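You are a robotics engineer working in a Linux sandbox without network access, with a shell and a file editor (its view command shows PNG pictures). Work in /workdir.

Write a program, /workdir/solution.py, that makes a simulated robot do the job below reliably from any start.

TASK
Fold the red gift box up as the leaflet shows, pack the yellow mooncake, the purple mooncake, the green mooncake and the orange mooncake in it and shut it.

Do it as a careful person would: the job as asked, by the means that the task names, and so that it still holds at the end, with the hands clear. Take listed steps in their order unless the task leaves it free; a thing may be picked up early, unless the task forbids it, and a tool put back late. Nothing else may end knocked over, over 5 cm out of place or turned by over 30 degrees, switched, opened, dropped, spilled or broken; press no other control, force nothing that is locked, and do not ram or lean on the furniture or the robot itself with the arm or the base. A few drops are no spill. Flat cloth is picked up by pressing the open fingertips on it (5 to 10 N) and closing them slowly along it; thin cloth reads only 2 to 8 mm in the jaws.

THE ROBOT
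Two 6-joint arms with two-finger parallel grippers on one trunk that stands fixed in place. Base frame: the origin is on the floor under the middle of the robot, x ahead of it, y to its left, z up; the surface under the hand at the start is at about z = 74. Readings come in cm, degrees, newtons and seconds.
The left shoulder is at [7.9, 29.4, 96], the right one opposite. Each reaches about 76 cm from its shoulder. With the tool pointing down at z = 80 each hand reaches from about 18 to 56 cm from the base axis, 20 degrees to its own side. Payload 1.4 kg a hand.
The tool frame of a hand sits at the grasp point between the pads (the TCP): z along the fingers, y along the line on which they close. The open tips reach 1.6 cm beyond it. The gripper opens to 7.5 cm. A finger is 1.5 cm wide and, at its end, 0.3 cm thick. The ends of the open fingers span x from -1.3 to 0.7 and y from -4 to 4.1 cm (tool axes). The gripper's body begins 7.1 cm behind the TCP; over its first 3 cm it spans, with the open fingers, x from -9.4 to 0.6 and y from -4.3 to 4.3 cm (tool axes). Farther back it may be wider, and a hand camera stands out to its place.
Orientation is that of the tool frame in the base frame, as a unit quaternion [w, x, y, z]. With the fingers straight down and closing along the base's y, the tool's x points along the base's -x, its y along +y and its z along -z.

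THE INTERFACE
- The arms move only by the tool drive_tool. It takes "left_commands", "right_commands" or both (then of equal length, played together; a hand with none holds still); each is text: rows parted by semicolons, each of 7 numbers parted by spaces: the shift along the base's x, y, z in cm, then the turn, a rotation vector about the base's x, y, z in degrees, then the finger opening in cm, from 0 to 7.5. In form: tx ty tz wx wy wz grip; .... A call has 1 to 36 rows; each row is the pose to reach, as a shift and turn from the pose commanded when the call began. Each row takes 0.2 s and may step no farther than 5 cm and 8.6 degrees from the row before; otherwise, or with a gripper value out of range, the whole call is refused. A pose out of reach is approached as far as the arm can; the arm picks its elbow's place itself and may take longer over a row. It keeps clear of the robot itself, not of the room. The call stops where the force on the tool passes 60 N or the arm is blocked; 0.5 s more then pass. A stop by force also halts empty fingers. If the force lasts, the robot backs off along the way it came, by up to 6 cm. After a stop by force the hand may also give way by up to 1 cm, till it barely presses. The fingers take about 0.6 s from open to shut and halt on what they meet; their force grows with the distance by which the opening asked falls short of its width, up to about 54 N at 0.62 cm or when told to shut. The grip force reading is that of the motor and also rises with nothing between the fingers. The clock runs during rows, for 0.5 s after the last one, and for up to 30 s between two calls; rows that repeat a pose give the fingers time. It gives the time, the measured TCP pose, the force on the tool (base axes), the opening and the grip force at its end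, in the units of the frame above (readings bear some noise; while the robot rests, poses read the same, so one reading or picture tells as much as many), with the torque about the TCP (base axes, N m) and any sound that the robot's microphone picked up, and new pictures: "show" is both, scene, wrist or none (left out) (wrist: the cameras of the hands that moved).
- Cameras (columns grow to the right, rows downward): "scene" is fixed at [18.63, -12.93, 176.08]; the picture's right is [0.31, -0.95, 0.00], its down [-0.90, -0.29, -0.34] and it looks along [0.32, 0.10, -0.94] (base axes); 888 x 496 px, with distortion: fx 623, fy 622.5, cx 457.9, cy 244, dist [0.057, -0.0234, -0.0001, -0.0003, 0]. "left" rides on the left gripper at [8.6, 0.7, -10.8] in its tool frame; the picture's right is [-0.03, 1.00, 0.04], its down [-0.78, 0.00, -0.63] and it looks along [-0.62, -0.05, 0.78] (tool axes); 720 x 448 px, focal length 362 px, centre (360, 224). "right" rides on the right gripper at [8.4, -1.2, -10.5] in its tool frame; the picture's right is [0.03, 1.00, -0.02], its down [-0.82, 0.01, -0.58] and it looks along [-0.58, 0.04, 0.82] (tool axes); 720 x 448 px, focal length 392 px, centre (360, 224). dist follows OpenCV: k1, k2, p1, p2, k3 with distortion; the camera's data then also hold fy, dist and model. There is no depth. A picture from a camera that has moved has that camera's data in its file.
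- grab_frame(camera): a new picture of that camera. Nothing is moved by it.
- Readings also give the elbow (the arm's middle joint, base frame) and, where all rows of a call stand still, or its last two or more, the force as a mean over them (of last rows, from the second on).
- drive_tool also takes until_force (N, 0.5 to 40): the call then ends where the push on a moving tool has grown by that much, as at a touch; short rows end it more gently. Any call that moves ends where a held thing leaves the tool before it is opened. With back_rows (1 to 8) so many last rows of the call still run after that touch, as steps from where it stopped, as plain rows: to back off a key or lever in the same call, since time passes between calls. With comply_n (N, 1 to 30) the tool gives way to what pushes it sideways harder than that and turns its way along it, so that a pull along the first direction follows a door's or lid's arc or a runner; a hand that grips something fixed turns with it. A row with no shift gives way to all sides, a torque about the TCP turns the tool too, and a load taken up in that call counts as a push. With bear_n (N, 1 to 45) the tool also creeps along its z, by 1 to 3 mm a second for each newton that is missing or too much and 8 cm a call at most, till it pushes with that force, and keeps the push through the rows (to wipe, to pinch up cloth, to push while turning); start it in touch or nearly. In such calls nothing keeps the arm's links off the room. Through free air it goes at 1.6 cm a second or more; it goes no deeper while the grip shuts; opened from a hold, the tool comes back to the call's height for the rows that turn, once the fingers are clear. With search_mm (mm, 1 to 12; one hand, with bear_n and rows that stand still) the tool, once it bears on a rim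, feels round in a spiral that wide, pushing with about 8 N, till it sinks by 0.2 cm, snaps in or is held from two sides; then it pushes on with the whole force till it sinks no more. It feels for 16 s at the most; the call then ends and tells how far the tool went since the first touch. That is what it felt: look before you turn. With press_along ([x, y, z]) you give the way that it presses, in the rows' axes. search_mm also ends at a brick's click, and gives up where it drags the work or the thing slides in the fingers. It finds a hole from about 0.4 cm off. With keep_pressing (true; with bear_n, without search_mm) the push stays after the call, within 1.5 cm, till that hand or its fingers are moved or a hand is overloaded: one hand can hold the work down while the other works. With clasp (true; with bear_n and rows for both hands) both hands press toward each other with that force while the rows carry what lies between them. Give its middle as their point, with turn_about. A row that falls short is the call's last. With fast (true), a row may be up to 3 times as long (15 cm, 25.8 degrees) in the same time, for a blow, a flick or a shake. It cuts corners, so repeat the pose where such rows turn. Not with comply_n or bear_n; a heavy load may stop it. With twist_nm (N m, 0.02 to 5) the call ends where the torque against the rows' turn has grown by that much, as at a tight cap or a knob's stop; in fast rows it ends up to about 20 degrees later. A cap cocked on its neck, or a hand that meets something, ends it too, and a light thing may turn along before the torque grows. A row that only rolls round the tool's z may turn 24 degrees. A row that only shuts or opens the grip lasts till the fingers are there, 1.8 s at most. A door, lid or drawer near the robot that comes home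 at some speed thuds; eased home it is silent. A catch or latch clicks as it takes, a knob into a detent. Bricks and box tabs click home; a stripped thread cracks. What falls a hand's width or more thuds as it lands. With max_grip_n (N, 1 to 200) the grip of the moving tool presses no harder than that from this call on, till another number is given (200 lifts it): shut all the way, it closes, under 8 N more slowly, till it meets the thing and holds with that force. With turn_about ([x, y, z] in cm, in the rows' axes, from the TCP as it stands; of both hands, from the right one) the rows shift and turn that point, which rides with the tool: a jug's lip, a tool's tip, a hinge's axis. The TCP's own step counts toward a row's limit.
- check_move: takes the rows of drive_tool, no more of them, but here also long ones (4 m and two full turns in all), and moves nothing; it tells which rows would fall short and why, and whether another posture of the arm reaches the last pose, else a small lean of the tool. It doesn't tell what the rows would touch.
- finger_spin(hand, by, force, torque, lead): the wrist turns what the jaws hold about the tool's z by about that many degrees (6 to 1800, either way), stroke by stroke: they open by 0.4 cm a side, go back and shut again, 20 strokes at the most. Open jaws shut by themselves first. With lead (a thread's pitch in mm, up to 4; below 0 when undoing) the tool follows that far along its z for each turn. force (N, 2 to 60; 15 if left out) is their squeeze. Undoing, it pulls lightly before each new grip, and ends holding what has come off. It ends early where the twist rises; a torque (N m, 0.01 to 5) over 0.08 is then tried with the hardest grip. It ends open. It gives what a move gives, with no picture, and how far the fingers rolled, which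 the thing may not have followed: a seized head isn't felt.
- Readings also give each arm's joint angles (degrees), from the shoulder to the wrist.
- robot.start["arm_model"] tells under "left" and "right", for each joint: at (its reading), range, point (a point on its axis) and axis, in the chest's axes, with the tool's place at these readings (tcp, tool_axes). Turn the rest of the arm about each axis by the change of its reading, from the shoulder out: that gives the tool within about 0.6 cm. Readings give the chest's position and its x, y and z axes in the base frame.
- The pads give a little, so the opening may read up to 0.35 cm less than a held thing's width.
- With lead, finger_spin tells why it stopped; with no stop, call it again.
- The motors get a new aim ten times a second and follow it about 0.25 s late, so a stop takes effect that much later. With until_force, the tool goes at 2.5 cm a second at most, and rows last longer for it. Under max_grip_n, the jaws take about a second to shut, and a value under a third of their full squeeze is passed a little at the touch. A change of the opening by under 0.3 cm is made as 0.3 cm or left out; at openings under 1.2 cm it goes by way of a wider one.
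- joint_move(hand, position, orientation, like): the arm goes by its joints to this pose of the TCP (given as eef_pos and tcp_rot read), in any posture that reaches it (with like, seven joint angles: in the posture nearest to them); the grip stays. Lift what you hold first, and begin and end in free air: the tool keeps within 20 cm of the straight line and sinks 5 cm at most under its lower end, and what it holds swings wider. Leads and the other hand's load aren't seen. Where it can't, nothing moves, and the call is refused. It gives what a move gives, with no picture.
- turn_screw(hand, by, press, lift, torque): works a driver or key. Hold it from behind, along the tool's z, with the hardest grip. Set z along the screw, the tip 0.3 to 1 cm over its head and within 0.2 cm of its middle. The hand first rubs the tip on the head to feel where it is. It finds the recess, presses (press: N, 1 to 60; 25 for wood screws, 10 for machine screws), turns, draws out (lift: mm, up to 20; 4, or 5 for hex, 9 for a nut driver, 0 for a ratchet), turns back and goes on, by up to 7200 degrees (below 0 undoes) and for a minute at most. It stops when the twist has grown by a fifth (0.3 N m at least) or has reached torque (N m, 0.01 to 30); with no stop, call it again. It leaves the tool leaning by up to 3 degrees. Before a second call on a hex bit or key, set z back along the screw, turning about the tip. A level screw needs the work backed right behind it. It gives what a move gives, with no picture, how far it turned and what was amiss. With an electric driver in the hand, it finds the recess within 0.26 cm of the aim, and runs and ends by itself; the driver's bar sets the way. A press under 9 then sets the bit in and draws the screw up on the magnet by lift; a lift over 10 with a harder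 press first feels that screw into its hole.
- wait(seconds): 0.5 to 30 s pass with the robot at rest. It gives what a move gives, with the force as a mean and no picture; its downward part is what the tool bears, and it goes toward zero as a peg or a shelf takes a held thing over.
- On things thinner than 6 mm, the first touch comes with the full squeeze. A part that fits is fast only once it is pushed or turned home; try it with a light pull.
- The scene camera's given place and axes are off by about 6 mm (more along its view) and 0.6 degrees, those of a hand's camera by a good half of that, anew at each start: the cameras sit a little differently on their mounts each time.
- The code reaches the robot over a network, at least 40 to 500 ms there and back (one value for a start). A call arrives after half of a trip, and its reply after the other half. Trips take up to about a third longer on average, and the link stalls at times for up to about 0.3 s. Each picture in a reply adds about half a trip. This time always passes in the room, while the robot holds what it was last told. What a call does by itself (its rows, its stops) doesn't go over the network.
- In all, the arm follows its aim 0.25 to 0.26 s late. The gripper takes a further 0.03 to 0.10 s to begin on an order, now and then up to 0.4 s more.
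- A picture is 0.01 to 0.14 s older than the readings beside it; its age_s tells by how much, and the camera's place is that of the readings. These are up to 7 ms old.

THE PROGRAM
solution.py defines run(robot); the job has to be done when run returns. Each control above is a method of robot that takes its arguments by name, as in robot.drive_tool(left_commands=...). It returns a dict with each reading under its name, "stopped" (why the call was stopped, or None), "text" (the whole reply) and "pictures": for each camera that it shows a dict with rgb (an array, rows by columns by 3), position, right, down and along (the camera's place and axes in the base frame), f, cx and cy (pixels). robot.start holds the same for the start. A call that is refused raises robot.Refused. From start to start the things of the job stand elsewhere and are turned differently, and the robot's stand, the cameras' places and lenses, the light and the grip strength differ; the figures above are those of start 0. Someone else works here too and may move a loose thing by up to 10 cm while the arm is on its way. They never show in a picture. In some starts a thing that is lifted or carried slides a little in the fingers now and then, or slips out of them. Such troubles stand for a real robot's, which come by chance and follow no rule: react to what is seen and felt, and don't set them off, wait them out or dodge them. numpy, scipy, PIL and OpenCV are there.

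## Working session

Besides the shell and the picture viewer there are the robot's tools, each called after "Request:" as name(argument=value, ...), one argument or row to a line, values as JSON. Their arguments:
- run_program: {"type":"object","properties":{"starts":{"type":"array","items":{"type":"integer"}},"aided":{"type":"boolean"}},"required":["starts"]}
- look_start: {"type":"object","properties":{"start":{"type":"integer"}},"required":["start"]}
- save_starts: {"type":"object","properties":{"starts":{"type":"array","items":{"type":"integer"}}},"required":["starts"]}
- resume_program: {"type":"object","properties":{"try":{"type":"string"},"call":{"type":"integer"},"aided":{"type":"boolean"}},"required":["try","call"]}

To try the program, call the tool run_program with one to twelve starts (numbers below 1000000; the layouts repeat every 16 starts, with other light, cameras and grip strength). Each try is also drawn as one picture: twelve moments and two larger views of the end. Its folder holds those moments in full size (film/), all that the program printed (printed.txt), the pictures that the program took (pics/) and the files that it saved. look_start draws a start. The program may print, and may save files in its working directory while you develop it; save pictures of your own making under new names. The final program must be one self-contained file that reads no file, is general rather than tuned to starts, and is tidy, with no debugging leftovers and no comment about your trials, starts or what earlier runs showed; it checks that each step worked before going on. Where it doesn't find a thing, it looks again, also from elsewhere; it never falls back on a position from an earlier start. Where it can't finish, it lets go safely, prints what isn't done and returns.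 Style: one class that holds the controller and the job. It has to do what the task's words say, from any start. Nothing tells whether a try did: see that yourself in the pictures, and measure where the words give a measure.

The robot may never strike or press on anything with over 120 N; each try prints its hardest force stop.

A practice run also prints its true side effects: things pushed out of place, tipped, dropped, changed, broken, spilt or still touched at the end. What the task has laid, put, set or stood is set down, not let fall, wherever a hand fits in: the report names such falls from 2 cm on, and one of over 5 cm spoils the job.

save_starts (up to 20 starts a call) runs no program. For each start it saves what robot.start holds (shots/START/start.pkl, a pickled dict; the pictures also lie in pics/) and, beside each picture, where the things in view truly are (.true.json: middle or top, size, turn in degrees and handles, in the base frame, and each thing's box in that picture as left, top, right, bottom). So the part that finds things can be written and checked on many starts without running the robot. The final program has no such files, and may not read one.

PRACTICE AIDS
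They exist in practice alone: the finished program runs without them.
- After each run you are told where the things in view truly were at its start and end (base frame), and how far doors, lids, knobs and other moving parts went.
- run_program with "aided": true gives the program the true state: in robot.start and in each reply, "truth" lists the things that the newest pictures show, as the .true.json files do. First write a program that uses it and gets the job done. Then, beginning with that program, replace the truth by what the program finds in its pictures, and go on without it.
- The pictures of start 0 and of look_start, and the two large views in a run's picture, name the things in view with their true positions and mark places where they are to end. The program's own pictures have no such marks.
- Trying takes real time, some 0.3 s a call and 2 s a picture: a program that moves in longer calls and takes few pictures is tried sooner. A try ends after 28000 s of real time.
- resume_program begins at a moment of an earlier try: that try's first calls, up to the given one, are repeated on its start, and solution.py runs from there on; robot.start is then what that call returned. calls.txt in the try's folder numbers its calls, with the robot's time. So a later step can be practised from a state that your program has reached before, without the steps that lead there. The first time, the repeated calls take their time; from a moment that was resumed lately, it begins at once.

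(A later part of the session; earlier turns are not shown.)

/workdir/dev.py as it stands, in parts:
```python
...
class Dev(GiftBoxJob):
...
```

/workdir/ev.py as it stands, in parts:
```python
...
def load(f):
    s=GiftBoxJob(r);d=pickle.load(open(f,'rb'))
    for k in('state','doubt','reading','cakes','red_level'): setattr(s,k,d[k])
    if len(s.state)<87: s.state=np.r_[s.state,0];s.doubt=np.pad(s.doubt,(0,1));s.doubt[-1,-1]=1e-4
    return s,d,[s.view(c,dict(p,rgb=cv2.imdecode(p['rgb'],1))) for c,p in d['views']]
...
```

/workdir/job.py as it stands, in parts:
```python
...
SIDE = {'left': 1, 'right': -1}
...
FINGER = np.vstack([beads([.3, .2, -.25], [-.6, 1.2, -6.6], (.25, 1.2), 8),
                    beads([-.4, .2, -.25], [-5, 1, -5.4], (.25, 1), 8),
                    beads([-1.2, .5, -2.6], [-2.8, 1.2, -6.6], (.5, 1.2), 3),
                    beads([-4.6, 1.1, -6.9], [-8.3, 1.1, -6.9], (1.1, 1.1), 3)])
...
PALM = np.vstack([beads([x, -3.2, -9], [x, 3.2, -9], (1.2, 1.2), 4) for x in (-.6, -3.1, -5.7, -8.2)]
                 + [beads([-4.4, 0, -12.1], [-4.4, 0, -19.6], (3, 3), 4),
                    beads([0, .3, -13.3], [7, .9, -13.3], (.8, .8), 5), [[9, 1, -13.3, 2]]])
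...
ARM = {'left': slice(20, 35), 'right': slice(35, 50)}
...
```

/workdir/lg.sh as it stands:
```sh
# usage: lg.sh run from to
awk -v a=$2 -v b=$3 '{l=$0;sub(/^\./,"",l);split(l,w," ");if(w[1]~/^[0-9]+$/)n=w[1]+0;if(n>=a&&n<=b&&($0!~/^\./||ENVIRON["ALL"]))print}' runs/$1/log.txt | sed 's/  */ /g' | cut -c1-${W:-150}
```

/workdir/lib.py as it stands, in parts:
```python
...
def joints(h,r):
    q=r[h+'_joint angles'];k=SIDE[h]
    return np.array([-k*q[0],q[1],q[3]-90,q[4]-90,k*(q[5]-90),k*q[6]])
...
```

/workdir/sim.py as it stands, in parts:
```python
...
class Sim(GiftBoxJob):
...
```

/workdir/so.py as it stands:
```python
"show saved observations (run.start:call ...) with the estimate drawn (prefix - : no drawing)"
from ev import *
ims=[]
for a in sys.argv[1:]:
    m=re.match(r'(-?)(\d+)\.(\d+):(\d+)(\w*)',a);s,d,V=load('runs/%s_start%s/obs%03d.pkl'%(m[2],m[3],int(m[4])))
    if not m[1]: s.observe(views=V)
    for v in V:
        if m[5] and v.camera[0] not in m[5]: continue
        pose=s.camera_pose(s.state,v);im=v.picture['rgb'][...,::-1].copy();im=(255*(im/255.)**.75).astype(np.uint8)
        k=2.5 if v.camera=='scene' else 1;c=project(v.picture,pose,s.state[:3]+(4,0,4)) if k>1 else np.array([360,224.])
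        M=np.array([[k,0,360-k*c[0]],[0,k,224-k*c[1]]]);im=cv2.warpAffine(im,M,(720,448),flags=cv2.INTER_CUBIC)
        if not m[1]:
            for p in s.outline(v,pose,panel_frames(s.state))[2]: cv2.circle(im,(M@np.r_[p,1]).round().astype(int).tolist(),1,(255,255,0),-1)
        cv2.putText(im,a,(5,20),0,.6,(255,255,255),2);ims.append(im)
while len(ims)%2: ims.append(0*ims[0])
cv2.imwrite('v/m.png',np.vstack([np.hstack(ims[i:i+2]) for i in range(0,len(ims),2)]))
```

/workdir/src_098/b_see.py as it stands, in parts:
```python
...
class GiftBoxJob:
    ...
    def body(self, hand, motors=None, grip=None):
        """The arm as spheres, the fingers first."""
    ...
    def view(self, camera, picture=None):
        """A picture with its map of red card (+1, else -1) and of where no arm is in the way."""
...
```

View /workdir/v/m.png

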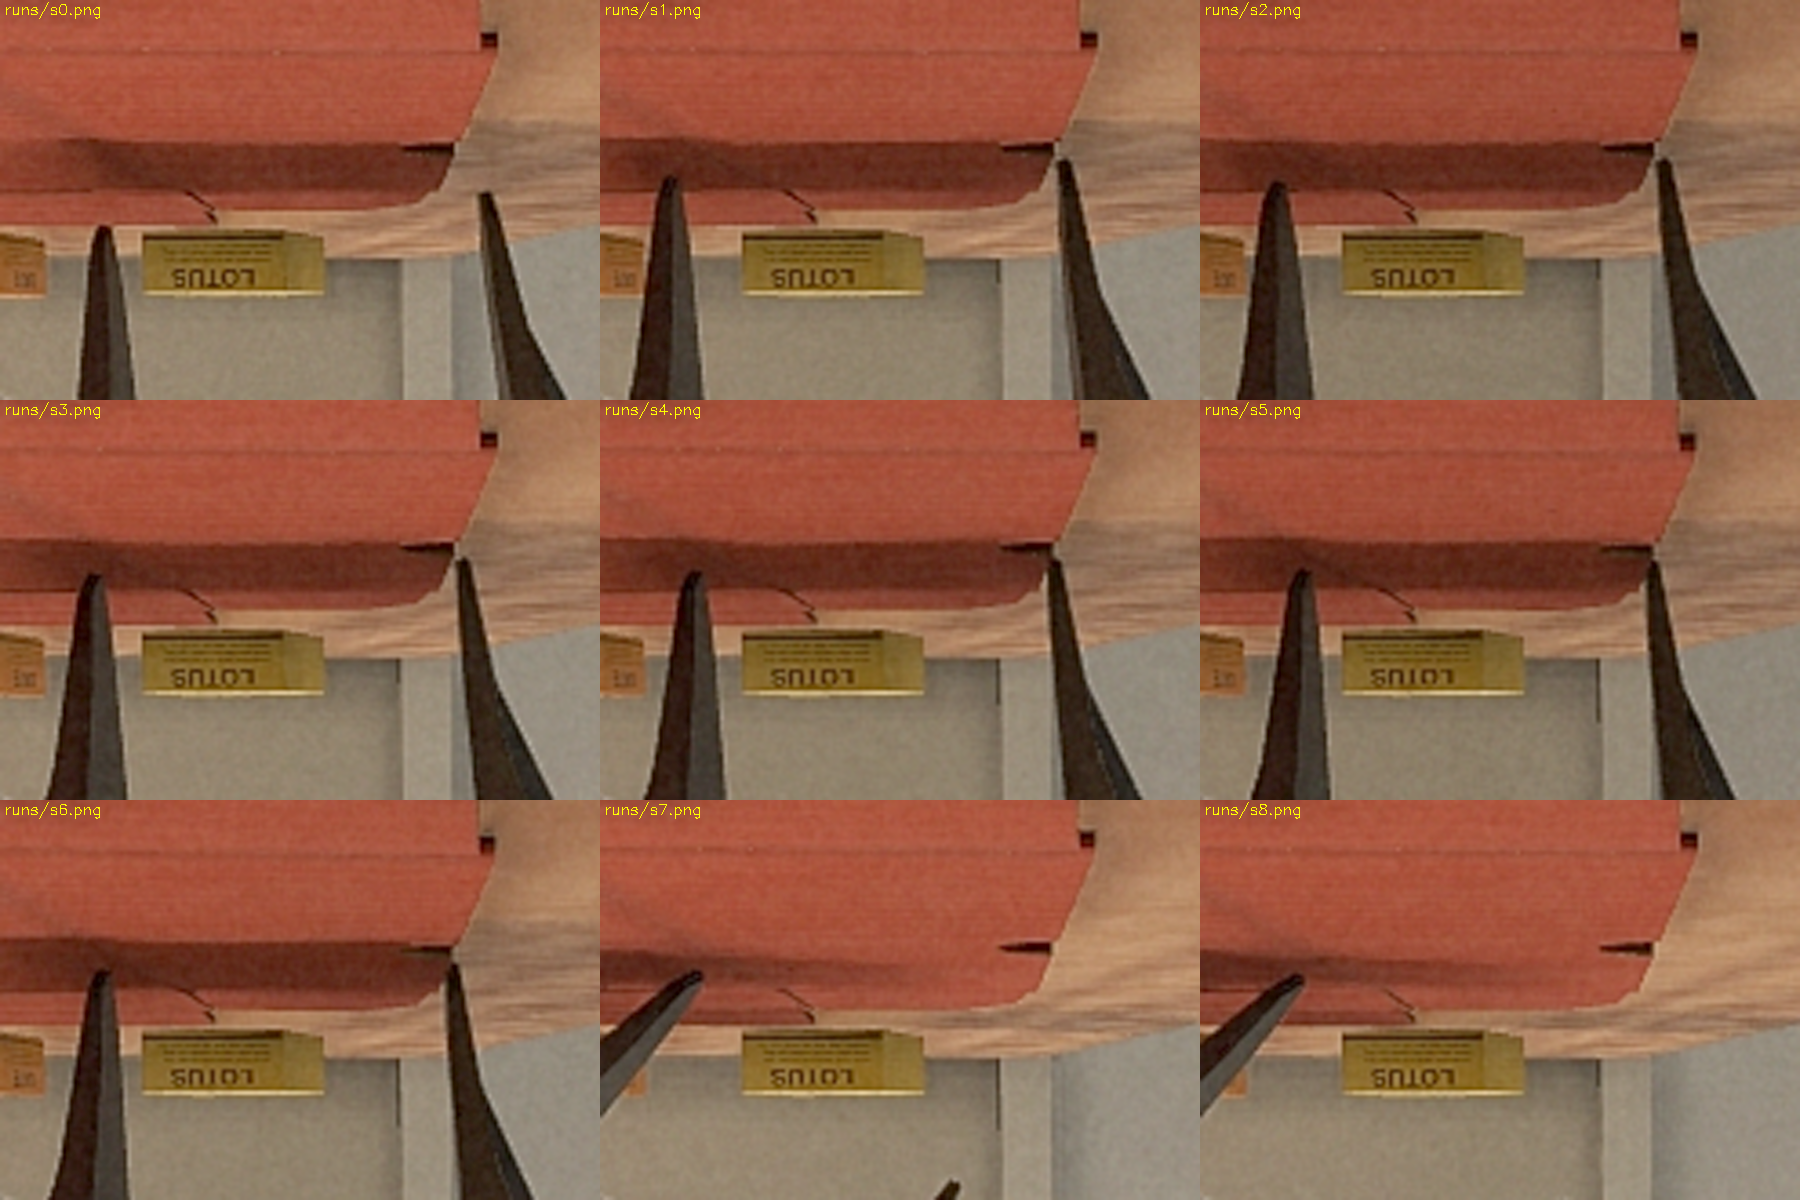

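```bash
cd /workdir && sh lg.sh 098_start2 195 259|grep -E "=|--|box"; echo; sh lg.sh 098_start14 165 309|grep -E "=|--|box"
```

```text
 195 lift_back r 17.3,10.6,6.7 e 0.2,0.4,-0.6 w0.2 bw=22 lid=4
 196 lift_back r 12.7,10.6,11.2 e 0.3,0.4,-0.4 w0.2 box(32.5 0.2 75.1 12 t0) bw=52 lid=-0
 197 lift_back r 6.6,10.8,13.1 e 0.4,0.6,0.0 w0.2 LIM4 box(32.2 -0.1 75.1 10 t0) bw=78 lid=-2
 199 lift_back r 10.9,15.1,13.6 e 0.2,0.1,0.3 w3.0 LIM4 bw=37 lid=0 rlw=27
 202 OBS rs 0.91 -0.3,0.5,-0.1,-0.0 bw=37 rlw=28 0.3s
 203 let_go l -3.4,4.4,8.0 e -0.0,-0.7,0.4 w2.6 box(32.7 -0.1 75.1 9 t0)
-- slide the box into reach 203 
 210 slide_box r 19.8,21.7,7.9 e -0.1,-0.1,0.2 w0.2 LIM3 box(40.6 -7.4 75.1 2 t0)
 214 OBS rs 0.89 -0.1,0.4,-0.1,0.5 bw=36 rlw=27 0.1s
-- fold the back wall 214 
 217 hold_down l -3.5,3.3,-0.5 e -0.5,0.3,-0.8 w0.0 box(41.0 -7.5 75.1 2 t0)
 219 push_back r 13.8,8.6,1.8 e -0.2,0.6,-0.3 w3.0 box(41.2 -7.3 75.1 4 t0) rlw=35
 220 push_back r 5.3,7.5,4.5 e 0.1,0.6,-0.7 w0.0 bw=117 rlw=27
 222 push_back r 11.0,7.2,3.7 e 0.1,0.0,0.3 w0.0 bw=63
 226 OBS rs 0.85 -0.1,0.4,-0.1,0.0 bw=62 rlw=27 0.2s
-- straighten the right lid wing 226 
 230 squeeze r 10.2,11.1,10.3 e -0.1,-0.2,-0.0 w0.2 bw=60
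 231 twist r 13.3,10.6,9.8 e 0.1,-0.6,0.6 w0.2 LIM34 box(41.5 -7.0 75.1 7 t0) bw=53 lid=-3 rlw=22
 233 twist r 11.0,10.9,10.4 e -0.3,-0.6,0.7 w0.2 LIM34 bw=65 lid=1 rlw=11
 234 twist r 11.3,17.6,9.4 e -0.0,0.1,-0.3 w3.0 LIM4 bw=62 rlw=20
 237 OBS rs 0.92 -0.2,0.5,-0.1,-0.3 bw=61 rlw=20 0.2s
-- straighten the right lid wing 237 AGAIN1
 241 squeeze r 10.6,11.2,10.2 e -0.0,-0.2,0.1 w0.2 bw=60
 242 twist r 12.7,11.2,9.6 e -0.1,-0.1,0.4 w0.2 LIM34 bw=50 lid=7
 244 twist r 11.2,11.4,10.0 e -0.2,-0.2,0.3 w0.2 LIM34 bw=58 rlw=13
 245 twist r 13.0,17.3,10.1 e 0.5,-0.1,0.7 w3.0 LIM34 rlw=20
 246 travel r -7.4,16.9,21.4 e -0.2,-0.1,0.3 w7.5 lid=-0
 248 OBS rs 0.91 -0.1,0.5,-0.1,-0.1 bw=56 rlw=21 0.2s
-- straighten the right lid wing 248 AGAIN2
 252 squeeze r 11.5,11.2,9.8 e -0.0,-0.2,0.1 w0.2 bw=55
 253 twist r 13.0,11.6,8.8 e -0.0,0.2,0.1 w0.2 LIM34 bw=36 lid=28 rlw=15
 255 twist r 12.8,11.4,9.4 e 0.2,-0.1,0.3 w0.2 LIM34 bw=43 lid=16 rlw=17
 256 twist r 13.9,17.8,10.6 e 1.1,0.3,1.6 w3.0 LIM34 bw=46 rlw=20
 257 travel r -7.0,17.1,20.8 e 0.2,0.1,0.3 w7.5 lid=12
 259 OBS rs 0.86 -0.1,0.5,-0.1,-0.1 bw=52(46) lid=4(12) rlw=19 0.2s
END 259 t544 box(41.7 -6.9 75.1 8 t0) yel(57.8 -38.1 76.1 -99 t0) pur(37.9 52.0 76.1 -54 t0) gre(46.4 -41.4 76.1 -107 t0) ora(46.3 44.0 76.1 -159 t0) 

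== s.fold_end_walls() from call 165 t 214.7
-- fold the back wall 168 
 185 lever l 21.8,14.1,8.6 e 0.4,0.3,0.5 w7.5 LIM3 box(41.0 8.1 73.6 19 t0)
 201 OBS ls 0.79 0.1,0.5,-0.5,-0.2 llw=4 0.3s
-- fold the back wall 202 AGAIN1
 216 lever l 18.8,9.7,2.3 e -1.2,-0.8,-0.3 w5.7 LIM3 llw=51
 218 lever l 19.5,9.6,3.2 e -0.5,-0.9,0.7 w6.0 LIM3 box(41.2 8.5 73.6 19 t0) llw=26
 219 lever l 21.1,13.9,8.6 e 0.1,0.3,0.3 w7.5 LIM3 box(42.0 8.8 73.6 19 t0)
 222 OBS ls 0.95 0.4,0.3,-0.6,-0.1 llw=27 0.2s
 226 lift_back l 19.3,10.3,1.3 e 0.1,0.2,-0.1 w1.6 llw=36
 227 squeeze l 19.2,10.4,1.1 e 0.0,0.3,-0.2 w0.2 llw=41
 228 lift_back l 17.4,10.2,6.8 e 0.2,0.0,-0.5 w0.2 bw=26
 229 lift_back l 12.4,10.1,11.5 e -0.0,-0.1,-0.1 w0.2 bw=60 lid=-5
 230 lift_back l 6.1,10.6,12.8 e -0.1,0.4,-0.3 w0.2 LIM4 box(41.6 8.9 73.6 22 t0) bw=84
 232 lift_back l 10.7,15.0,13.6 e 0.0,-0.0,0.3 w3.0 LIM4 bw=40 llw=27 lid=0
 235 OBS ls 0.90 0.1,0.5,-0.6,0.1 bw=39 llw=30 0.3s
-- slide the box into reach 236 
 243 slide_box l 16.6,-2.6,8.9 e 0.3,-0.1,0.7 w0.2 LIM3 box(45.4 2.5 73.6 2 t0) llw=29 lid=2
 244 slide_bla l 12.1,16.5,11.1 e 0.3,0.1,0.7 w3.0 llw=27 lid=0
 247 OBS ls 0.90 0.8,0.3,-0.6,-0.5 bw=39 llw=27 0.1s
-- slide the box into reach 247 AGAIN1
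 254 squeeze l 13.8,11.1,8.1 e -0.1,-0.2,0.1 w0.2 LIM3 box(45.4 3.2 74.9 0 t11) low=2 bw=36 llw=29 lid=14
 255 slide_box l 12.7,10.3,8.7 e 0.7,0.2,0.7 w0.2 LIM3 box(44.0 2.3 73.6 -2 t0) lid=3
 256 slide_bla l 12.4,16.7,10.2 e 0.3,0.1,0.1 w3.0 LIM3 bw=38 llw=27 lid=0
 259 OBS ls 0.95 0.8,0.2,-0.6,-0.1 bw=37 llw=27 0.1s
-- fold the back wall 259 
 261 hold_down r -3.9,3.2,-0.8 e -0.9,0.2,-1.1 w0.0 box(44.5 2.4 73.6 -2 t0) low=0
 263 push_back l 13.8,8.9,1.5 e -0.2,0.9,-0.6 w2.9 bw=35 llw=38
 264 push_back l 5.2,7.4,4.8 e -0.0,0.5,-0.4 w0.0 LIM3 bw=112 llw=27
 266 push_back l 11.1,7.2,3.7 e 0.2,0.1,0.3 w0.0 LIM3 bw=60
 270 OBS ls 0.94 0.4,-0.1,-0.6,0.2 bw=59 llw=26 0.2s
-- straighten the left lid wing 270 
 275 twist l 11.7,10.7,9.9 e -0.7,-0.8,0.7 w0.2 LIM3 bw=50 llw=8 lid=14
 277 twist l 11.0,10.5,10.6 e -0.8,-1.1,1.1 w0.2 LIM3 bw=58 lid=3
 278 twist l 11.4,17.5,10.1 e -0.1,-0.0,0.5 w3.0 LIM34 bw=55 llw=16
 279 travel l -7.1,16.8,21.1 e 0.0,-0.2,0.2 w7.5 lid=0
 281 OBS ls 0.95 0.8,0.2,-0.6,0.1 bw=53 llw=18 0.2s
-- straighten the left lid wing 281 AGAIN1
 288 squeeze l 11.4,11.1,9.4 e -0.6,-0.3,-0.0 w0.2 LIM3 bw=44 llw=19 lid=9
 289 twist l 12.4,11.6,8.4 e -0.8,0.2,-0.1 w0.2 table:-0.4 LIM35 llw=8 lid=12
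 291 twist l 11.6,10.8,10.0 e -1.1,-0.7,1.1 w0.2 table:-0.4 LIM35 bw=51 lid=4
 292 twist l 12.5,17.7,8.6 e -0.2,0.2,-0.3 w3.0 LIM3 bw=47 llw=16
 295 OBS ls 0.94 0.7,0.3,-0.6,-0.1 bw=46 llw=18 0.2s
-- straighten the left lid wing 295 AGAIN2
 297 take_flap l 13.2,11.2,8.7 e 0.0,-0.2,0.2 w4.0 LIM3 bw=44 llw=19 lid=-1
 302 squeeze l 12.1,11.1,8.1 e -1.0,-0.3,-0.5 w0.2 LIM3 bw=32 llw=23 lid=13
 303 twist l 12.8,11.6,6.6 e -1.5,0.2,-0.9 w0.2 table:-0.9 LIM35 llw=10 lid=11
 305 twist l 12.7,11.2,8.5 e -1.1,-0.4,0.6 w0.2 table:-0.9 LIM35 bw=42 lid=3
 306 twist l 13.2,17.6,7.1 e -0.6,0.1,-0.9 w3.0 LIM3 llw=16
 309 OBS ls 0.94 0.7,0.2,-0.6,-0.4 bw=40 llw=18 0.2s
END 309 t524 box(44.6 2.3 73.6 -3 t0) yel(43.2 47.6 74.8 116 t0) pur(33.4 43.2 74.8 -153 t0) gre(45.5 -41.0 74.8 163 t0) ora(55.4 -34.5 74.8 -6 t0) bw
```

```bash
cd /workdir && sh lg.sh 098_start1 146 431|grep -E "=|--|box|slide" | grep -v lever
```

```text
 151 OBS ls 0.81 0.2,0.0,-0.3,-0.5 liw=22 0.2s
 158 drag_blan l 0.7,19.9,3.3 e -0.1,0.0,1.3 w0.8 LIM34 box(30.8 -1.6 73.3 -53 t0)
 160 slide_box l -1.3,18.0,2.2 e -0.2,-0.3,0.2 w0.0 LIM34 
 162 slide_box l -17.9,25.9,2.6 e -0.3,-0.5,0.3 w0.0 
 166 OBS ls 0.07 3.6,11.5,-0.2,41.0 liw=22? 1.1s
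 171 OBS lrs 0.76 0.3,0.1,-0.2,-0.5 liw=25 0.3s
 171 OBS lrs 0.76 0.3,0.1,-0.2,-0.5 liw=25 0.3s
 174 OBS ls 0.76 0.3,0.1,-0.2,-0.5 liw=24 0.0s
-- slide the box into reach 174 AGAIN1
 181 drag_blan l 1.9,20.1,3.3 e 1.0,0.1,1.3 w0.4 LIM34 box(32.8 -3.6 74.0 -50 t5) bw=4 lwt=4 liw=38
 182 squeeze l 1.8,19.7,3.6 e 1.0,-0.2,1.6 w0.2 LIM34 box(32.8 -4.1 74.2 -49 t7)
 183 slide_box l 0.5,18.0,3.3 e 1.6,-0.3,1.3 w0.2 LIM34 box(30.8 -4.0 74.1 -48 t6)
 185 slide_box l -16.9,26.7,3.5 e 0.4,-1.0,0.2 w0.2 box(36.5 8.2 74.2 -9 t6) liw=35
 186 drag_blan l 2.0,23.9,5.3 e 0.2,0.2,0.2 w2.5 box(36.8 9.0 73.3 -11 t0) lwt=1 liw=23
 187 travel l 4.4,7.2,14.7 e 0.1,-0.3,0.1 w7.5 bw=-0
 189 OBS ls 0.94 0.6,0.2,-0.3,-0.3 liw=23? 0.1s
-- fold the back wall 189 
 208 OBS ls 0.95 0.5,0.2,-0.3,0.0 llw=16 liw=23? 0.3s
 211 hold_down r -1.7,3.3,-0.3 e -0.7,0.3,-0.6 w0.0 box(38.3 11.3 73.3 -11 t0)
 212 lift_back l 20.2,10.8,1.8 e 1.1,0.7,0.5 w0.7 LIM3 llw=32
 213 squeeze l 20.1,10.4,2.3 e 1.0,0.3,0.9 w0.2 LIM3 box(38.4 11.1 73.3 -13 t0) llw=41
 214 lift_back l 18.0,10.9,7.1 e 0.9,0.7,-0.2 w0.2 LIM3 bw=18 lid=6 llw=44
 215 lift_back l 13.1,10.9,11.9 e 0.8,0.7,0.3 w0.2 bw=49 lid=2
 216 lift_back l 6.7,10.9,13.5 e 0.5,0.7,0.5 w0.3 LIM4 box(38.1 11.3 73.3 -12 t0) bw=80 lid=-2
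 218 lift_back l 10.8,15.2,13.5 e 0.2,0.2,0.2 w3.0 LIM4 bw=37 llw=24
 219 travel l 5.5,3.8,18.5 e -0.2,-0.2,-0.1 w7.5 LIM4 lid=0
 221 OBS ls 0.92 0.7,0.0,-0.3,0.1 bw=37 llw=24 liw=23? 0.4s
-- slide the box into reach 222 
 230 squeeze l 13.5,10.6,7.7 e -0.6,-0.7,0.0 w0.2 LIM34 box(37.4 12.1 73.7 -15 t3) bw=35 lid=10 llw=29
 231 slide_box l 13.1,8.9,8.1 e -0.6,-0.5,0.4 w0.2 LIM34 box(37.4 8.8 73.3 -8 t0) lid=6
 232 slide_bla l 14.0,16.9,9.7 e -0.1,0.1,0.5 w3.0 LIM34 lid=0 llw=24
 235 OBS ls 0.92 0.6,-0.0,-0.3,-0.2 bw=36 llw=25 liw=20? 0.3s
-- fold the back wall 235 
 238 hold_down r -3.4,3.3,-0.3 e -0.4,0.3,-0.6 w0.0 box(37.9 8.9 73.3 -8 t0)
 240 push_back l 13.9,8.9,1.8 e -0.1,0.9,-0.3 w3.0 box(38.1 8.7 73.3 -10 t0) llw=33
 241 push_back l 5.3,7.6,4.4 e 0.1,0.7,-0.8 w0.0 bw=116 llw=24
 243 push_back l 10.8,7.1,3.7 e -0.1,-0.0,0.3 w0.0 bw=62
 247 OBS ls 0.92 0.7,-0.1,-0.3,-0.5 bw=63 llw=24 liw=20? 0.3s
-- straighten the left lid wing 247 
 255 twist l 13.3,11.5,8.7 e -0.4,0.2,-0.2 w0.2 LIM34 bw=38 lid=7 llw=28
 257 twist l 10.5,11.5,10.5 e -0.8,0.0,0.8 w0.2 LIM34 bw=59 lid=5 llw=15
 260 twist l 14.3,17.4,10.8 e 0.9,-0.2,1.5 w3.0 LIM34 llw=19
 261 travel l -7.1,16.7,22.4 e 0.0,-0.3,1.2 w7.5 lid=0
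 264 OBS ls 0.93 0.5,0.1,-0.3,-0.6 bw=58 llw=19 liw=20? 0.4s
-- straighten the left lid wing 264 AGAIN1
 271 squeeze l 11.2,11.3,9.6 e -0.1,-0.1,-0.2 w0.2 bw=54 lid=4
 272 twist l 13.0,11.6,8.3 e -0.9,0.4,-0.4 w0.2 LIM34 bw=38 lid=7 llw=26
 274 twist l 12.7,11.2,8.6 e -0.8,-0.2,-0.4 w0.2 LIM34 bw=44 lid=-5 llw=30
 275 twist l 14.0,17.9,10.4 e 0.4,0.3,1.4 w3.0 LIM34 bw=46 llw=19
 278 OBS ls 0.93 0.5,0.0,-0.3,-0.8 bw=46 llw=20 liw=20? 0.4s
-- straighten the left lid wing 278 AGAIN2
 280 take_flap l 13.5,11.1,8.5 e -0.1,-0.3,0.1 w4.0 LIM34 lid=-2
 285 squeeze l 13.4,11.3,8.2 e -0.2,-0.1,-0.3 w0.2 LIM34 bw=38 lid=1 llw=28
 286 twist l 13.6,11.8,5.9 e -0.9,0.5,-1.3 w0.2 LIM34 box(38.3 8.6 73.3 -7 t0) bw=16 lid=35 llw=17
 288 twist l 13.4,11.5,7.1 e -0.8,0.0,-0.7 w0.2 LIM34 bw=29 lid=17 llw=19
 295 OBS ls 0.81 0.5,0.1,-0.3,0.1 bw=40(28) liw=21? 0.4s
 298 OBS ls 0.86 0.4,0.1,-0.3,0.0 bw=39(28) llw=9 liw=23 0.2s
-- slide the box into reach 298 
 299 let_go r -4.5,4.3,7.7 e 0.6,-0.1,0.5 w2.6 box(37.9 8.9 73.3 -7 t0)
 307 squeeze l 14.2,11.2,7.2 e -0.3,-0.3,-0.1 w0.2 LIM34 box(36.9 9.0 74.4 -7 t9) lid=23
 308 slide_box l 18.2,6.4,8.4 e -0.4,-0.3,1.1 w0.2 LIM34 box(38.7 3.1 75.3 -5 t18) lid=27
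 309 slide_bla l 12.6,17.0,5.6 e -1.3,-0.4,-2.4 w3.0 LIM3 box(42.3 6.4 73.4 2 t1) lid=15
 310 travel l 3.0,7.5,16.5 e -0.7,-0.0,-0.1 w7.5 LIM3 box(39.6 2.4 73.3 -1 t0) bw=38 llw=22
 312 OBS ls 0.82 0.6,-0.3,-0.3,-0.3 bw=47(38) lid=4(15) llw=20 liw=22 0.2s
-- slide the box into reach 312 AGAIN1
 320 squeeze l 12.8,11.4,8.4 e -0.0,0.0,-0.4 w0.2 lid=13 llw=19
 321 slide_box l 16.4,11.6,8.6 e 0.4,0.1,-0.2 w0.2 LIM3 box(42.9 3.6 73.4 -5 t0)
 322 slide_bla l 10.6,17.3,9.6 e -0.5,0.3,-0.6 w3.0 LIM34 
 325 OBS ls 0.89 0.7,-0.1,-0.3,-0.3 bw=43(38) lid=7(15) llw=21 liw=21? 0.2s
-- fold the front wall 325 
-- fold the front wall 325 
 345 OBS ls 0.92 0.2,0.1,-0.3,-0.1 fw=20 bw=41(36) lid=9 llw=20 liw=19?(22) 0.3s
 353 follow l -8.6,3.4,2.8 e 0.1,-0.1,0.3 w5.7 F2.6 fw=27
 354 follow l -8.4,3.4,3.2 e -0.1,-0.1,-0.0 w5.5 F2.7 fw=32
 355 follow l -8.1,3.4,3.6 e -0.2,-0.1,-0.2 w5.5 F2.4 fw=38
 356 follow l -7.3,3.4,4.6 e 0.1,-0.1,0.1 w5.1 F3.1 fw=50
 357 follow l -6.7,3.4,5.0 e 0.2,-0.1,-0.1 w5.1 F3.5 box(44.8 2.9 73.3 -8 t0) fw=57
 358 follow l -6.3,3.5,5.3 e 0.1,0.0,-0.4 w5.1 F3.9 fw=60
 360 follow l -5.5,3.8,5.8 e -0.3,0.3,-0.6 w5.1 F4.6 box(45.1 3.1 73.6 -10 t1) fw=66
 361 follow l -5.1,4.1,5.5 e -0.6,0.6,-1.0 w5.1 F4.9 box(45.3 3.1 73.3 -11 t0) fw=68
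 362 follow l -4.2,4.4,5.6 e -0.4,0.9,-0.9 w5.1 F5.6 box(45.6 3.2 73.3 -12 t0) fw=74
 363 follow l -3.2,4.3,5.8 e -0.1,0.8,-0.6 w5.1 F6.0 fw=88
 364 follow l -2.4,4.3,5.8 e 0.0,0.8,-0.4 w5.1 F5.9 fw=99
 365 follow l -1.7,4.2,5.6 e 0.1,0.7,-0.3 w5.1 F5.4 fw=109
 366 follow l -1.1,4.2,5.3 e 0.2,0.7,-0.3 w5.1 F4.8 fw=120
 367 follow l -0.5,4.1,4.9 e 0.3,0.6,-0.2 w5.1 F4.0 fw=130
 368 follow l -0.2,4.0,4.6 e 0.0,0.5,-0.0 w5.0 F3.6 fw=136
 370 push_fron l -6.9,3.6,5.5 e -0.3,0.1,-0.3 w5.1 fw=80
 374 OBS ls 0.93 0.3,-0.0,-0.3,0.0 fw=81 bw=38 lid=12(15) llw=20? liw=19? 0.8s
== s.fold_ears() from call 375 t 679.8
-- fold the right inner wall 375 
 391 OBS rs 0.87 0.4,0.3,-0.3,-0.3 fw=84(80) bw=36 lid=15 llw=19? liw=19?(22) riw=23 0.8s
-- slide the box into reach 391 
 397 hold_fron l -6.1,4.6,1.5 e 0.4,-0.2,0.2 w1.7 box(45.9 1.1 73.3 -13 t0)
 398 squeeze l -6.0,4.6,1.5 e 0.6,-0.2,0.2 w0.2 box(46.6 1.1 73.3 -13 t0) fw=83
 400 slide_box l -7.6,4.4,1.5 e 2.0,-0.2,1.1 w0.2 box(45.4 1.5 73.3 -12 t0) fw=80
 404 OBS ls 0.94 0.2,-0.1,-0.3,-0.5 fw=80 bw=34 lid=16 llw=17(21) liw=19?(22) riw=25 1.0s
-- slide the box into reach 404 AGAIN1
 410 squeeze l -6.3,4.8,1.4 e 0.2,0.0,0.1 w0.2 box(45.9 1.4 73.3 -12 t0) fw=84
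 412 slide_box l -7.5,4.5,1.4 e 1.7,-0.3,1.0 w0.2 box(45.0 1.6 73.4 -12 t0) fw=80
 416 OBS ls 0.94 0.3,-0.3,-0.3,-0.7 fw=80 bw=34 lid=16 llw=18 liw=19?(22) riw=24 0.7s
-- slide the box into reach 416 AGAIN2
 425 squeeze l -6.3,4.7,1.4 e 0.2,-0.1,0.1 w0.2 box(45.7 1.3 73.3 -13 t0) bw=34 fw=84
 427 slide_box l -7.2,4.6,1.4 e 1.7,-0.3,1.0 w0.2 box(45.0 1.5 73.4 -12 t0) fw=80
 431 OBS ls 0.94 0.2,-0.1,-0.3,-0.6 fw=80 bw=32 lid=17 llw=17(21) liw=19?(22) riw=24 0.8s
EXC Unfinished('I could not slide the box into reach') [('fold_ears', 1793), ('bring_to', 1754), ('until', 92), ('until', 1716)]
END 431 t782 box(45.0 1.5 73.3 -12 t0) yel(48.1 -42.2 74.3 -24 t0) pur(46.7 40.3 74.3 104 t0) gre(42.6 -52.8 74.3 -32 t0) ora(59.5 36.4 74.3 -41 t0) b
```

```bash
cd /workdir && W=130 sh lg.sh 098_start13 455 492|grep -v -E "settle|!!"; echo; sh lg.sh 098_start15 548 590|grep -v settle
```

```text
 455 travel r 6.0,9.8,10.5 e 0.2,0.1,0.2 w3.0 LIM4 
 456 hold_ear r 6.1,9.7,5.1 e 0.1,0.0,0.3 w3.0 
 460 squeeze r 6.1,9.6,4.7 e 0.0,-0.1,-0.1 w0.2 rbe=90
 461 lower_ear r 4.1,9.9,4.5 e -1.0,0.3,0.0 w0.2 box(42.2 -1.0 75.1 -1 t0) fw=80 bw=58
 462 lower_ear r 3.0,9.8,4.2 e -1.1,0.2,0.0 w0.2 bw=71
 465 OBS ls 0.91 0.3,0.0,-0.1,0.6 fw=80 bw=71 lfe=85 lbe=85 low=47 liw=28 rfe=87? rbe=90? riw=20 0.8s
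 467 roll_side l 0.2,19.7,7.1 e -0.3,-0.1,-0.2 w6.0 
 472 roll_side l 1.6,9.5,8.8 e 0.6,0.2,0.2 w6.0 liw=36 lwt=6 low=90 lbe=90 lfe=90
 473 roll_side l 2.5,8.0,8.2 e 0.9,-0.1,0.8 w6.0 liw=48 lwt=11
 474 roll_side l 3.4,7.5,7.3 e 1.1,-0.2,1.2 w6.0 liw=59 lwt=13 lbe=94 lfe=98
 475 roll_side l 3.2,7.9,4.7 e 0.4,0.3,-0.1 w5.4 liw=96 lfe=100
 476 lower_ear r 3.4,9.2,3.7 e -0.1,-0.0,0.0 w0.2 liw=102 lfe=92 rbe=92
 477 lower_ear r 2.4,9.3,3.0 e -0.4,0.1,-0.1 w0.2 box(42.0 -1.3 75.1 0 t0) liw=105 lbe=90 llw=-4
 478 roll_side l 2.8,7.9,3.4 e 0.0,-0.1,0.0 w4.5 liw=119 bw=92
 479 roll_side l 2.9,8.2,2.8 e 0.1,-0.3,0.2 w3.5 liw=128 lwt=16
 480 roll_side l 2.9,8.5,2.4 e 0.1,-0.5,0.3 w2.8 liw=126 lwt=29
 481 squeeze l 3.0,8.7,2.4 e 0.2,-0.3,0.2 w2.5 lwt=34
 482 squeeze l 3.0,9.3,2.3 e 0.2,0.3,0.2 w0.9 lwt=55
 483 let_go r 0.0,9.6,9.9 e -0.2,0.2,-0.2 w2.6 liw=122 lwt=57 llw=-1 rbe=86
 484 travel r -12.1,7.4,18.0 e 0.3,-0.1,0.1 w7.5 fw=82
 486 OBS rs 0.86 0.4,0.4,-0.1,0.2 fw=82 bw=90 lfe=85?(90) lbe=85?(90) low=88 lwt=58? liw=122? rfe=87? rbe=87 riw=17 1.2s
 488 hold_fron r -6.8,4.8,2.6 e -0.2,-0.0,0.5 w2.9 arm:0.4 

 548 seat_tabs l 3.4,10.7,1.4 e 0.1,0.4,0.0 w2.2 
 W 1.0,7.9,-14.0 w2.20 90.3 62.8 Y9.143 z0.217 89.8 0 
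 550 seat_tabs l 3.1,10.9,1.1 e -0.2,0.6,-0.4 w2.2 lwt=66 liw=114
 W 1.0,7.9,-22.0 w2.21 90.0 69.3 Y9.145 z0.147 89.6 0 
 552 seat_tabs l 2.8,11.0,0.3 e -0.6,0.7,-1.1 w2.2 lwt=72 liw=108
 !! {'heard': 'click, click'}
 W 1.0,7.9,-30.0 w2.20 89.6 80.3 Y9.155 z0.023 89.5 0 2
 554 seat_tabs l 2.9,10.8,0.3 e -0.5,0.8,-1.1 w2.1 lwt=84 liw=96 bw=87
 W 0.6,5.0,-34.0 w2.12 89.5 90.0 Y9.144 z-0.094 89.5 0 2
 556 seat_tabs l 3.5,9.4,2.5 e 0.1,-0.0,0.5 w2.2 box(44.1 0.4 74.9 -7 t2) lwt=89 liw=90 fw=86
 557 squeeze l 3.3,9.5,2.4 e -0.0,0.1,0.4 w0.9 
 558 seat_tabs r -6.2,4.5,1.3 e 0.2,-0.3,0.9 w0.2 
 559 let_go r -6.6,5.4,9.3 e -0.0,-0.2,0.2 w2.6 
 560 fold_side l 3.0,9.7,1.9 e -0.4,0.3,-0.1 w0.9 
-- lock the right wall 560 
 561 travel r -5.3,20.6,14.8 e -0.0,0.2,0.1 w7.5 box(43.9 0.5 74.8 -7 t0)
 563 OBS rs 0.90 0.0,0.0,-0.3,-0.1 fw=88 bw=86 lfe=90 lbe=90 llw=7 low=90 lwt=87 liw=93 rfe=90 rbe=84 riw=27 1.1s
-- fold the right outer wall 563 
 565 raise_sid r -1.2,21.7,1.9 e -0.2,-0.1,-0.2 w4.0 
 568 raise_sid r -1.0,4.6,11.8 e -0.0,-0.2,-0.2 w4.0 
 570 raise_sid r -0.9,15.4,10.3 e 0.1,-0.2,0.1 w4.0 riw=37
 571 raise_sid r -0.5,17.2,14.7 e 0.5,-0.2,0.4 w4.0 
 574 OBS rs 0.87 -0.0,0.2,-0.2,-0.2 fw=88 bw=86 lfe=90 lbe=90 llw=6 low=89 lwt=87 liw=93 rfe=90 rbe=84 riw=34(37) 0.5s
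-- fold the right outer wall 574 AGAIN1
 576 raise_sid r -1.1,21.1,3.2 e -0.1,-0.2,0.1 w4.0 
 579 raise_sid r -0.9,4.2,11.4 e 0.1,-0.2,-0.2 w4.0 
 581 raise_sid r -0.7,15.0,10.8 e 0.3,-0.1,0.3 w4.0 
 582 raise_sid r -0.3,16.9,15.1 e 0.4,-0.1,0.3 w4.0 
 585 OBS rs 0.88 -0.1,0.2,-0.2,0.7 fw=87 bw=86 lfe=90 lbe=90 llw=6 low=89 lwt=87 liw=93 rfe=90 rbe=84 riw=35 0.6s
-- fold the right outer wall 585 AGAIN2
 587 raise_sid r -1.1,21.2,3.1 e -0.1,-0.1,0.0 w4.0 
```

```bash
cd /workdir && W=170 sh lg.sh 098_start13 486 498 | cut -c1-130; grep -h -E "raise_sid" runs/098_start{0,11,13}/log.txt runs/097_start{0,10,2}/log.txt | sed 's/  */ /g' | grep "=" | cut -c1-120; python3 so.py 098.15:574r 098.15:563r
```

```text
 486 OBS rs 0.86 0.4,0.4,-0.1,0.2 fw=82 bw=90 lfe=85?(90) lbe=85?(90) low=88 lwt=58? liw=122? rfe=87? rbe=87 riw=17 1.2s
 !! {'right hand out of reach, approached as far as the arm can': 'row 8 (row 8: the arm would meet the other arm; short by 0.6 cm
 488 hold_fron r -6.8,4.8,2.6 e -0.2,-0.0,0.5 w2.9 arm:0.4 
 !! {'right hand out of reach, approached as far as the arm can': 'row 1 (row 1: the arm would meet the other arm; short by 1.3 cm
 489 settle r -6.8,4.8,2.6 e -0.2,-0.0,0.5 w2.9 arm:0.4 
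 !! {'right hand out of reach, approached as far as the arm can': 'row 1 (row 1: the arm would meet the other arm; short by 1.6 cm
 490 settle r -6.8,4.8,2.6 e -0.2,-0.0,0.5 w2.9 arm:0.4 
 !! {'right hand out of reach, approached as far as the arm can': 'row 1 (row 1: the arm would meet the other arm; short by 1.8 cm
 491 settle r -6.8,4.8,2.6 e -0.2,-0.0,0.5 w2.9 arm:0.4 
 !! {'right hand out of reach, approached as far as the arm can': 'row 1 (row 1: the arm would meet the other arm; short by 2.1 cm
 492 settle r -6.8,4.8,2.6 e -0.2,-0.0,0.5 w2.9 arm:0.4 
 !! {'right hand out of reach, approached as far as the arm can': 'row 1 (row 1: the arm would meet the other arm; short by 2.4 cm
 !! {'right hand out of reach, approached as far as the arm can': 'row 1 (row 1: the arm would meet the other arm; short by 2.9 cm
 494 hold_fron r -6.8,4.8,2.5 e -0.3,-0.0,1.1 w1.5 arm:0.4 llw=1
 !! {'right hand out of reach, approached as far as the arm can': 'row 1 (row 1: the arm would meet the other arm; short by 2.6 cm
 !! {'right hand out of reach, approached as far as the arm can': 'row 1 (row 1: the arm would meet the other arm; short by 2.9 cm
 !! {'right hand out of reach, approached as far as the arm can': 'row 1 (row 1: the arm would meet the other arm; short by 2.8 cm
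 !! {'right hand out of reach, approached as far as the arm can': 'row 1 (row 1: the arm would meet the other arm; short by 2.9 cm
 498 squeeze r -6.8,4.8,2.5 e 0.0,0.0,0.0 w0.2 arm:0.4 
NOTE 498 the right hand was stopped: row 1 (row 1: the arm would meet the other arm; short by 2.9 c
 !! {'left hand out of reach, approached as far as the arm can': 'row 1 (row 1: the arm would meet the other arm; short by 1.0 cm 
 !! {'left hand out of reach, approached as far as the arm can': 'row 4 (row 4: the arm would meet the other arm; short by 2.7 cm 
 !! {'left hand out of reach, approached as far as the arm can': 'row 1 (row 1: the arm would meet the other arm; short by 4.3 cm 
 !! {'left hand out of reach, approached as far as the arm can': 'row 1 (row 1: the arm would meet the other arm; short by 2.9 cm 
 410 raise_sid l -0.7,5.1,12.6 e 0.3,-0.2,0.3 w4.0 lfe=89 lwt=8 low=87 liw=32 lbe=90
 412 raise_sid l -0.9,16.1,9.6 e 0.1,0.0,-0.1 w4.0 lfe=84 lwt=1 low=47 liw=20 lbe=87
 485 raise_sid r -1.0,4.9,12.2 e 0.0,-0.2,-0.0 w4.0 rwt=8 riw=36
 487 raise_sid r -1.3,15.9,9.7 e -0.3,-0.0,-0.2 w4.0 row=48 rwt=1 riw=23
 451 raise_sid l -1.0,5.1,12.6 e 0.0,-0.2,0.2 w4.0 lwt=8 low=87 liw=31 lfe=89 lbe=91
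 453 raise_sid l -1.0,16.0,9.6 e -0.0,0.0,-0.1 w4.0 lwt=1 low=48 liw=20 lfe=86 lbe=85
 530 raise_sid r -1.0,5.0,12.1 e -0.0,-0.1,-0.1 w4.0 box(45.6 1.9 74.9 -3 t0) riw=36 rwt=7
 532 raise_sid r -1.2,16.0,9.7 e -0.2,0.2,-0.2 w4.0 row=48 riw=24 rwt=1
 444 raise_sid l -1.1,4.5,12.0 e -0.1,-0.4,-0.1 w4.0 liw=41 lwt=8 low=88 lbe=92 lfe=89
 446 raise_sid l -0.9,15.7,10.2 e 0.1,0.1,0.1 w4.0 liw=26 lwt=1 low=48 lbe=86 lfe=86
 421 raise_sid l -0.5,4.9,12.7 e 0.5,-0.3,0.4 w4.0 lwt=8 low=86 liw=35
 423 raise_sid l -1.1,16.2,9.5 e -0.1,0.3,-0.3 w4.0 lwt=1 low=47 liw=21
 496 raise_sid r -1.0,5.3,12.1 e 0.0,0.2,-0.1 w4.0 rwt=10 riw=39
 498 raise_sid r -1.1,15.9,9.9 e -0.1,-0.0,-0.0 w4.0 row=45 rwt=1 riw=23
 470 raise_sid l -0.5,5.3,13.0 e 0.5,-0.0,0.7 w4.0 low=85 lwt=8 liw=32
 472 raise_sid l -0.9,16.3,9.5 e 0.1,0.3,-0.2 w4.0 low=46 lwt=1 liw=20
 543 raise_sid r -0.8,5.3,12.3 e 0.2,0.1,0.0 w4.1 rwt=9 riw=36
 545 raise_sid r -1.1,15.9,10.3 e -0.1,-0.0,0.5 w4.1 row=46 rwt=1 riw=22
 476 raise_sid r -0.8,4.9,12.3 e 0.2,-0.1,0.1 w4.0 row=88 rwt=7 rfe=89 riw=36
 478 raise_sid r -1.0,15.8,9.9 e -0.0,-0.0,-0.1 w4.0 row=48 rwt=1 rfe=86 riw=24
 554 raise_sid l -0.9,5.3,12.3 e 0.1,0.3,0.1 w4.1 lwt=8 liw=39
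 556 raise_sid l -0.7,15.7,10.4 e 0.3,-0.0,0.4 w4.1 low=46 lwt=1 liw=25
```

View /workdir/v/m.png

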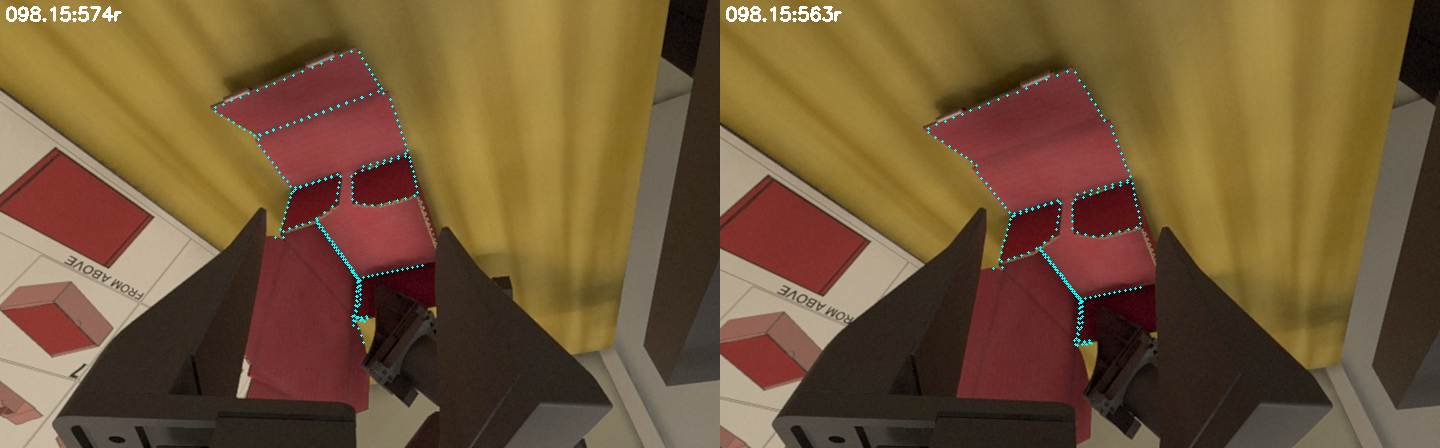

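```bash
cd /workdir && cat > t34.py <<'E'
from sim import *
import pickle
J=[l.split() for l in open('runs/098_start13/joints.txt')]
d=pickle.load(open('runs/098_start13/at486.pkl','rb'));s=Sim();s.state=d['state']
for h in SIDE:
    j=[l for l in J if l[2]==h and int(l[0])<=488][-1];s.aim[h]=np.array(j[9:15],float);print(h,s.aim[h],s.state[ARM[h]])
s.grip={'left':.9,'right':3}
for k in (0,1):
    a,b=s.body('left'),s.body('right');D=cdist(a[:,:3],b[:,:3])-a[:,3:]-b[:,3];i,j=np.unravel_index(D.argmin(),D.shape);print(D.min(),i-2*len(FINGER),j-2*len(FINGER),len(PALM),(a[i,:3]-s.state[:3]),(b[j,:3]-s.state[:3]))
    s.state[20:50]=0
E
python3 t34.py; sed -n 1,200p src/b_see.py | grep -n -A14 "def body"; cat > x1.py <<'E'
from dev import *
def fine(s,who,n=3,cam=None):
    "plays the rows of one method in small calls, with a scene picture after each"
    play=Dev.play
    def p(s,h,r,**kw):
        if who in [f.name for f in traceback.extract_stack()[-3:]] and 'travel' not in [f.name for f in traceback.extract_stack()]:
            for i in range(0,len(r),n):
                play(s,h,r[i:i+n],**kw)
                if cam: cv2.imwrite('s%d.png'%s.n,s.view(cam).picture['rgb'][...,::-1])
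        else: play(s,h,r,**kw)
    Dev.play=p
E
sh go.sh "__import__('x1').fine(s,'raise_side',4,'right');s.raise_side('right')" 098_start15 563
```

```text
left [ -38.    31.8   31.4 -102.9   27.4   25.2] [ 0.5  0.3 -0.2  0.2 -0.1  0.6  0.2  0.2  0.1  1.2 -1.1  2.7 -0.  -0.2 -0. ]
right [ 39.1  27.3  26.4 -70.   10.6  52.5] [-0.2 -0.2  0.  -0.1 -0.3 -0.1 -0.   0.5  0.3 -1.9  1.3 -1.6  0.  -0.2 -0. ]
0.46482054186808064 26 26 26 [-1.6  5.  23.2] [-3.  -2.1 23.6]
-0.6138720141362857 26 26 26 [-2.3  4.3 23.9] [-2.9 -1.9 23.6]
60:    def body(self, hand, motors=None, grip=None):
61-        """The arm as spheres, the fingers first."""
62-        motors = self.motors(hand) if motors is None else motors
63-        finger = FINGER + (0, (self.width(hand) if grip is None or hand in self.carried else grip) / 2, 0, 0)
64-        load = [(x, y, -.6 * x - .5, 1.3) for x in (-1.8, 1.8) for y in (-1.9, 1.9) if hand in self.carried]
65-        gripper = np.vstack([finger, finger * (1, -1, 1, 1), PALM * (1, SIDE[hand], 1, 1), *load])
66-        parts = zip((gripper, WRIST, LOWER_LINK, UPPER_LINK), true_links(self.state, hand, motors)[::-1])
67-        return np.vstack([np.c_[part[:, :3] @ axes.T + at, part[:, 3]] for part, (at, axes) in parts])
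68-
69-    # ------------------------------------------------------------------------ seeing
70-
71-    def camera_pose(self, state, view):
72-        picture = view.picture
73-        at = np.array(picture['position'], float)
74-        axes = np.array([picture['right'], picture['down'], picture['along']], float).T
```

Request:
resume_program(
  try="098_start15",
  call=563,
  aided=true,
)

```text
start 15: the program ran to its end; ended at 1061 s after 41 calls; force stops 0; side effects: moon box left side is still touched; moon box left inner is still touched; picture: runs/101_start15/film.png
truly, at the start (base frame, cm): red gift box middle [32.3, -4.9, 74.7], turned -95.0 degrees; yellow mooncake middle [27.4, 21.7, 75.8], turned -36.0 degrees; red gift box inside top [32.7, -4.9, 74.9], turned -95.0 degrees; purple mooncake middle [33.2, -45.2, 75.8], turned 109.0 degrees; green mooncake middle [44.3, -34.9, 75.8], turned -54.0 degrees; orange mooncake middle [39.5, 28.2, 75.8], turned 42.0 degrees; red gift box left front ear middle [24.1, 8.3, 74.7], turned to -0.0 degrees (shut 90.0, open 0.0); red gift box left outer wall middle [33.5, 8.1, 74.7], turned to 0.0 degrees (shut 90.0, open 0.0); red gift box left wall top middle [33.8, 11.6, 74.7], turned to 0.0 degrees (shut 90.0, open 0.0); red gift box left inner wall middle [34.1, 15.0, 74.7], turned to 0.0 degrees (shut 90.0, open 0.0); red gift box front wall middle [22.9, -4.0, 74.7], turned to 0.0 degrees (shut 90.0, open 0.0); red gift box right outer wall middle [31.2, -17.8, 74.7], turned to 0.0 degrees (shut 90.0, open 0.0); red gift box right wall top middle [30.9, -21.3, 74.7], turned to 0.0 degrees (shut 90.0, open 0.0); red gift box right front ear middle [21.9, -16.3, 74.7], turned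 to -0.0 degrees (shut 90.0, open 0.0); red gift box right inner wall middle [30.6, -24.7, 74.7], turned to 0.0 degrees (shut 90.0, open 0.0); red gift box left back ear middle [42.8, 6.6, 74.7], turned to 0.0 degrees (shut 90.0, open 0.0)
truly, at the end (base frame, cm): red gift box middle [43.8, 0.5, 74.7], turned -98.0 degrees; yellow mooncake middle [37.3, 36.7, 75.8], turned -78.0 degrees; red gift box inside top [44.2, 0.5, 74.9], turned -98.0 degrees; purple mooncake middle [33.2, -45.2, 75.8], turned 109.0 degrees; green mooncake middle [45.7, -43.3, 75.8], turned -108.0 degrees; orange mooncake middle [48.9, 36.1, 75.8], turned 8.0 degrees; red gift box left back ear middle [48.7, 9.5, 77.9], turned to 89.6 degrees (shut 90.0, open 0.0); red gift box left outer wall middle [45.1, 10.3, 77.9], turned to 90.0 degrees (shut 90.0, open 0.0); red gift box left inner wall middle [45.0, 9.6, 77.9], turned to 91.9 degrees (shut 90.0, open 0.0); red gift box left wall top middle [45.1, 9.9, 81.0], turned to 88.6 degrees (shut 90.0, open 0.0); red gift box left front ear middle [41.4, 10.5, 77.9], turned to 89.6 degrees (shut 90.0, open 0.0); red gift box back wall middle [50.3, -0.3, 77.9], turned to 87.0 degrees (shut 90.0, open 0.0); red gift box left lid wing middle [52.1, 10.6, 87.4], turned to 6.3 degrees (shut 90.0, open 0.0); red gift box front wall middle [37.3, 1.4, 77.8], turned to 87.4 degrees (shut 90.0, open 0.0); red gift box lid middle [50.9, -0.4, 87.2], turned to -1.2 degrees (shut 90.0, open 0.0); red gift box right lid wing middle [49.5, -11.4, 87.4], turned to 0.0 degrees (shut 90.0, open 0.0)
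truly, parts that move: red gift box left front ear turns from 90 (shut) to 0 (open) degrees: -0 at the start, -7.9 to 143.9 on the way, 89.6 at the end; red gift box left outer wall turns from 90 (shut) to 0 (open) degrees: 0 at the start, 0 to 91.5 on the way, 90 at the end; red gift box left wall top turns from 90 (shut) to 0 (open) degrees: 0 at the start, -0.7 to 90 on the way, 88.6 at the end; red gift box left inner wall turns from 90 (shut) to 0 (open) degrees: 0 at the start, 0 to 131.7 on the way, 91.9 at the end; red gift box front wall turns from 90 (shut) to 0 (open) degrees: 0 at the start, 0 to 138.7 on the way, 87.4 at the end; red gift box right outer wall turns from 90 (shut) to 0 (open) degrees: 0 at the start, -2.5 to 11.6 on the way, 11.5 at the end; red gift box right wall top turns from 90 (shut) to 0 (open) degrees: 0 at the start, -5.1 to 4.6 on the way, 4.6 at the end; red gift box right front ear turns from 90 (shut) to 0 (open) degrees: -0 at the start, -7.9 to 155.8 on the way, 91.1 at the end
```

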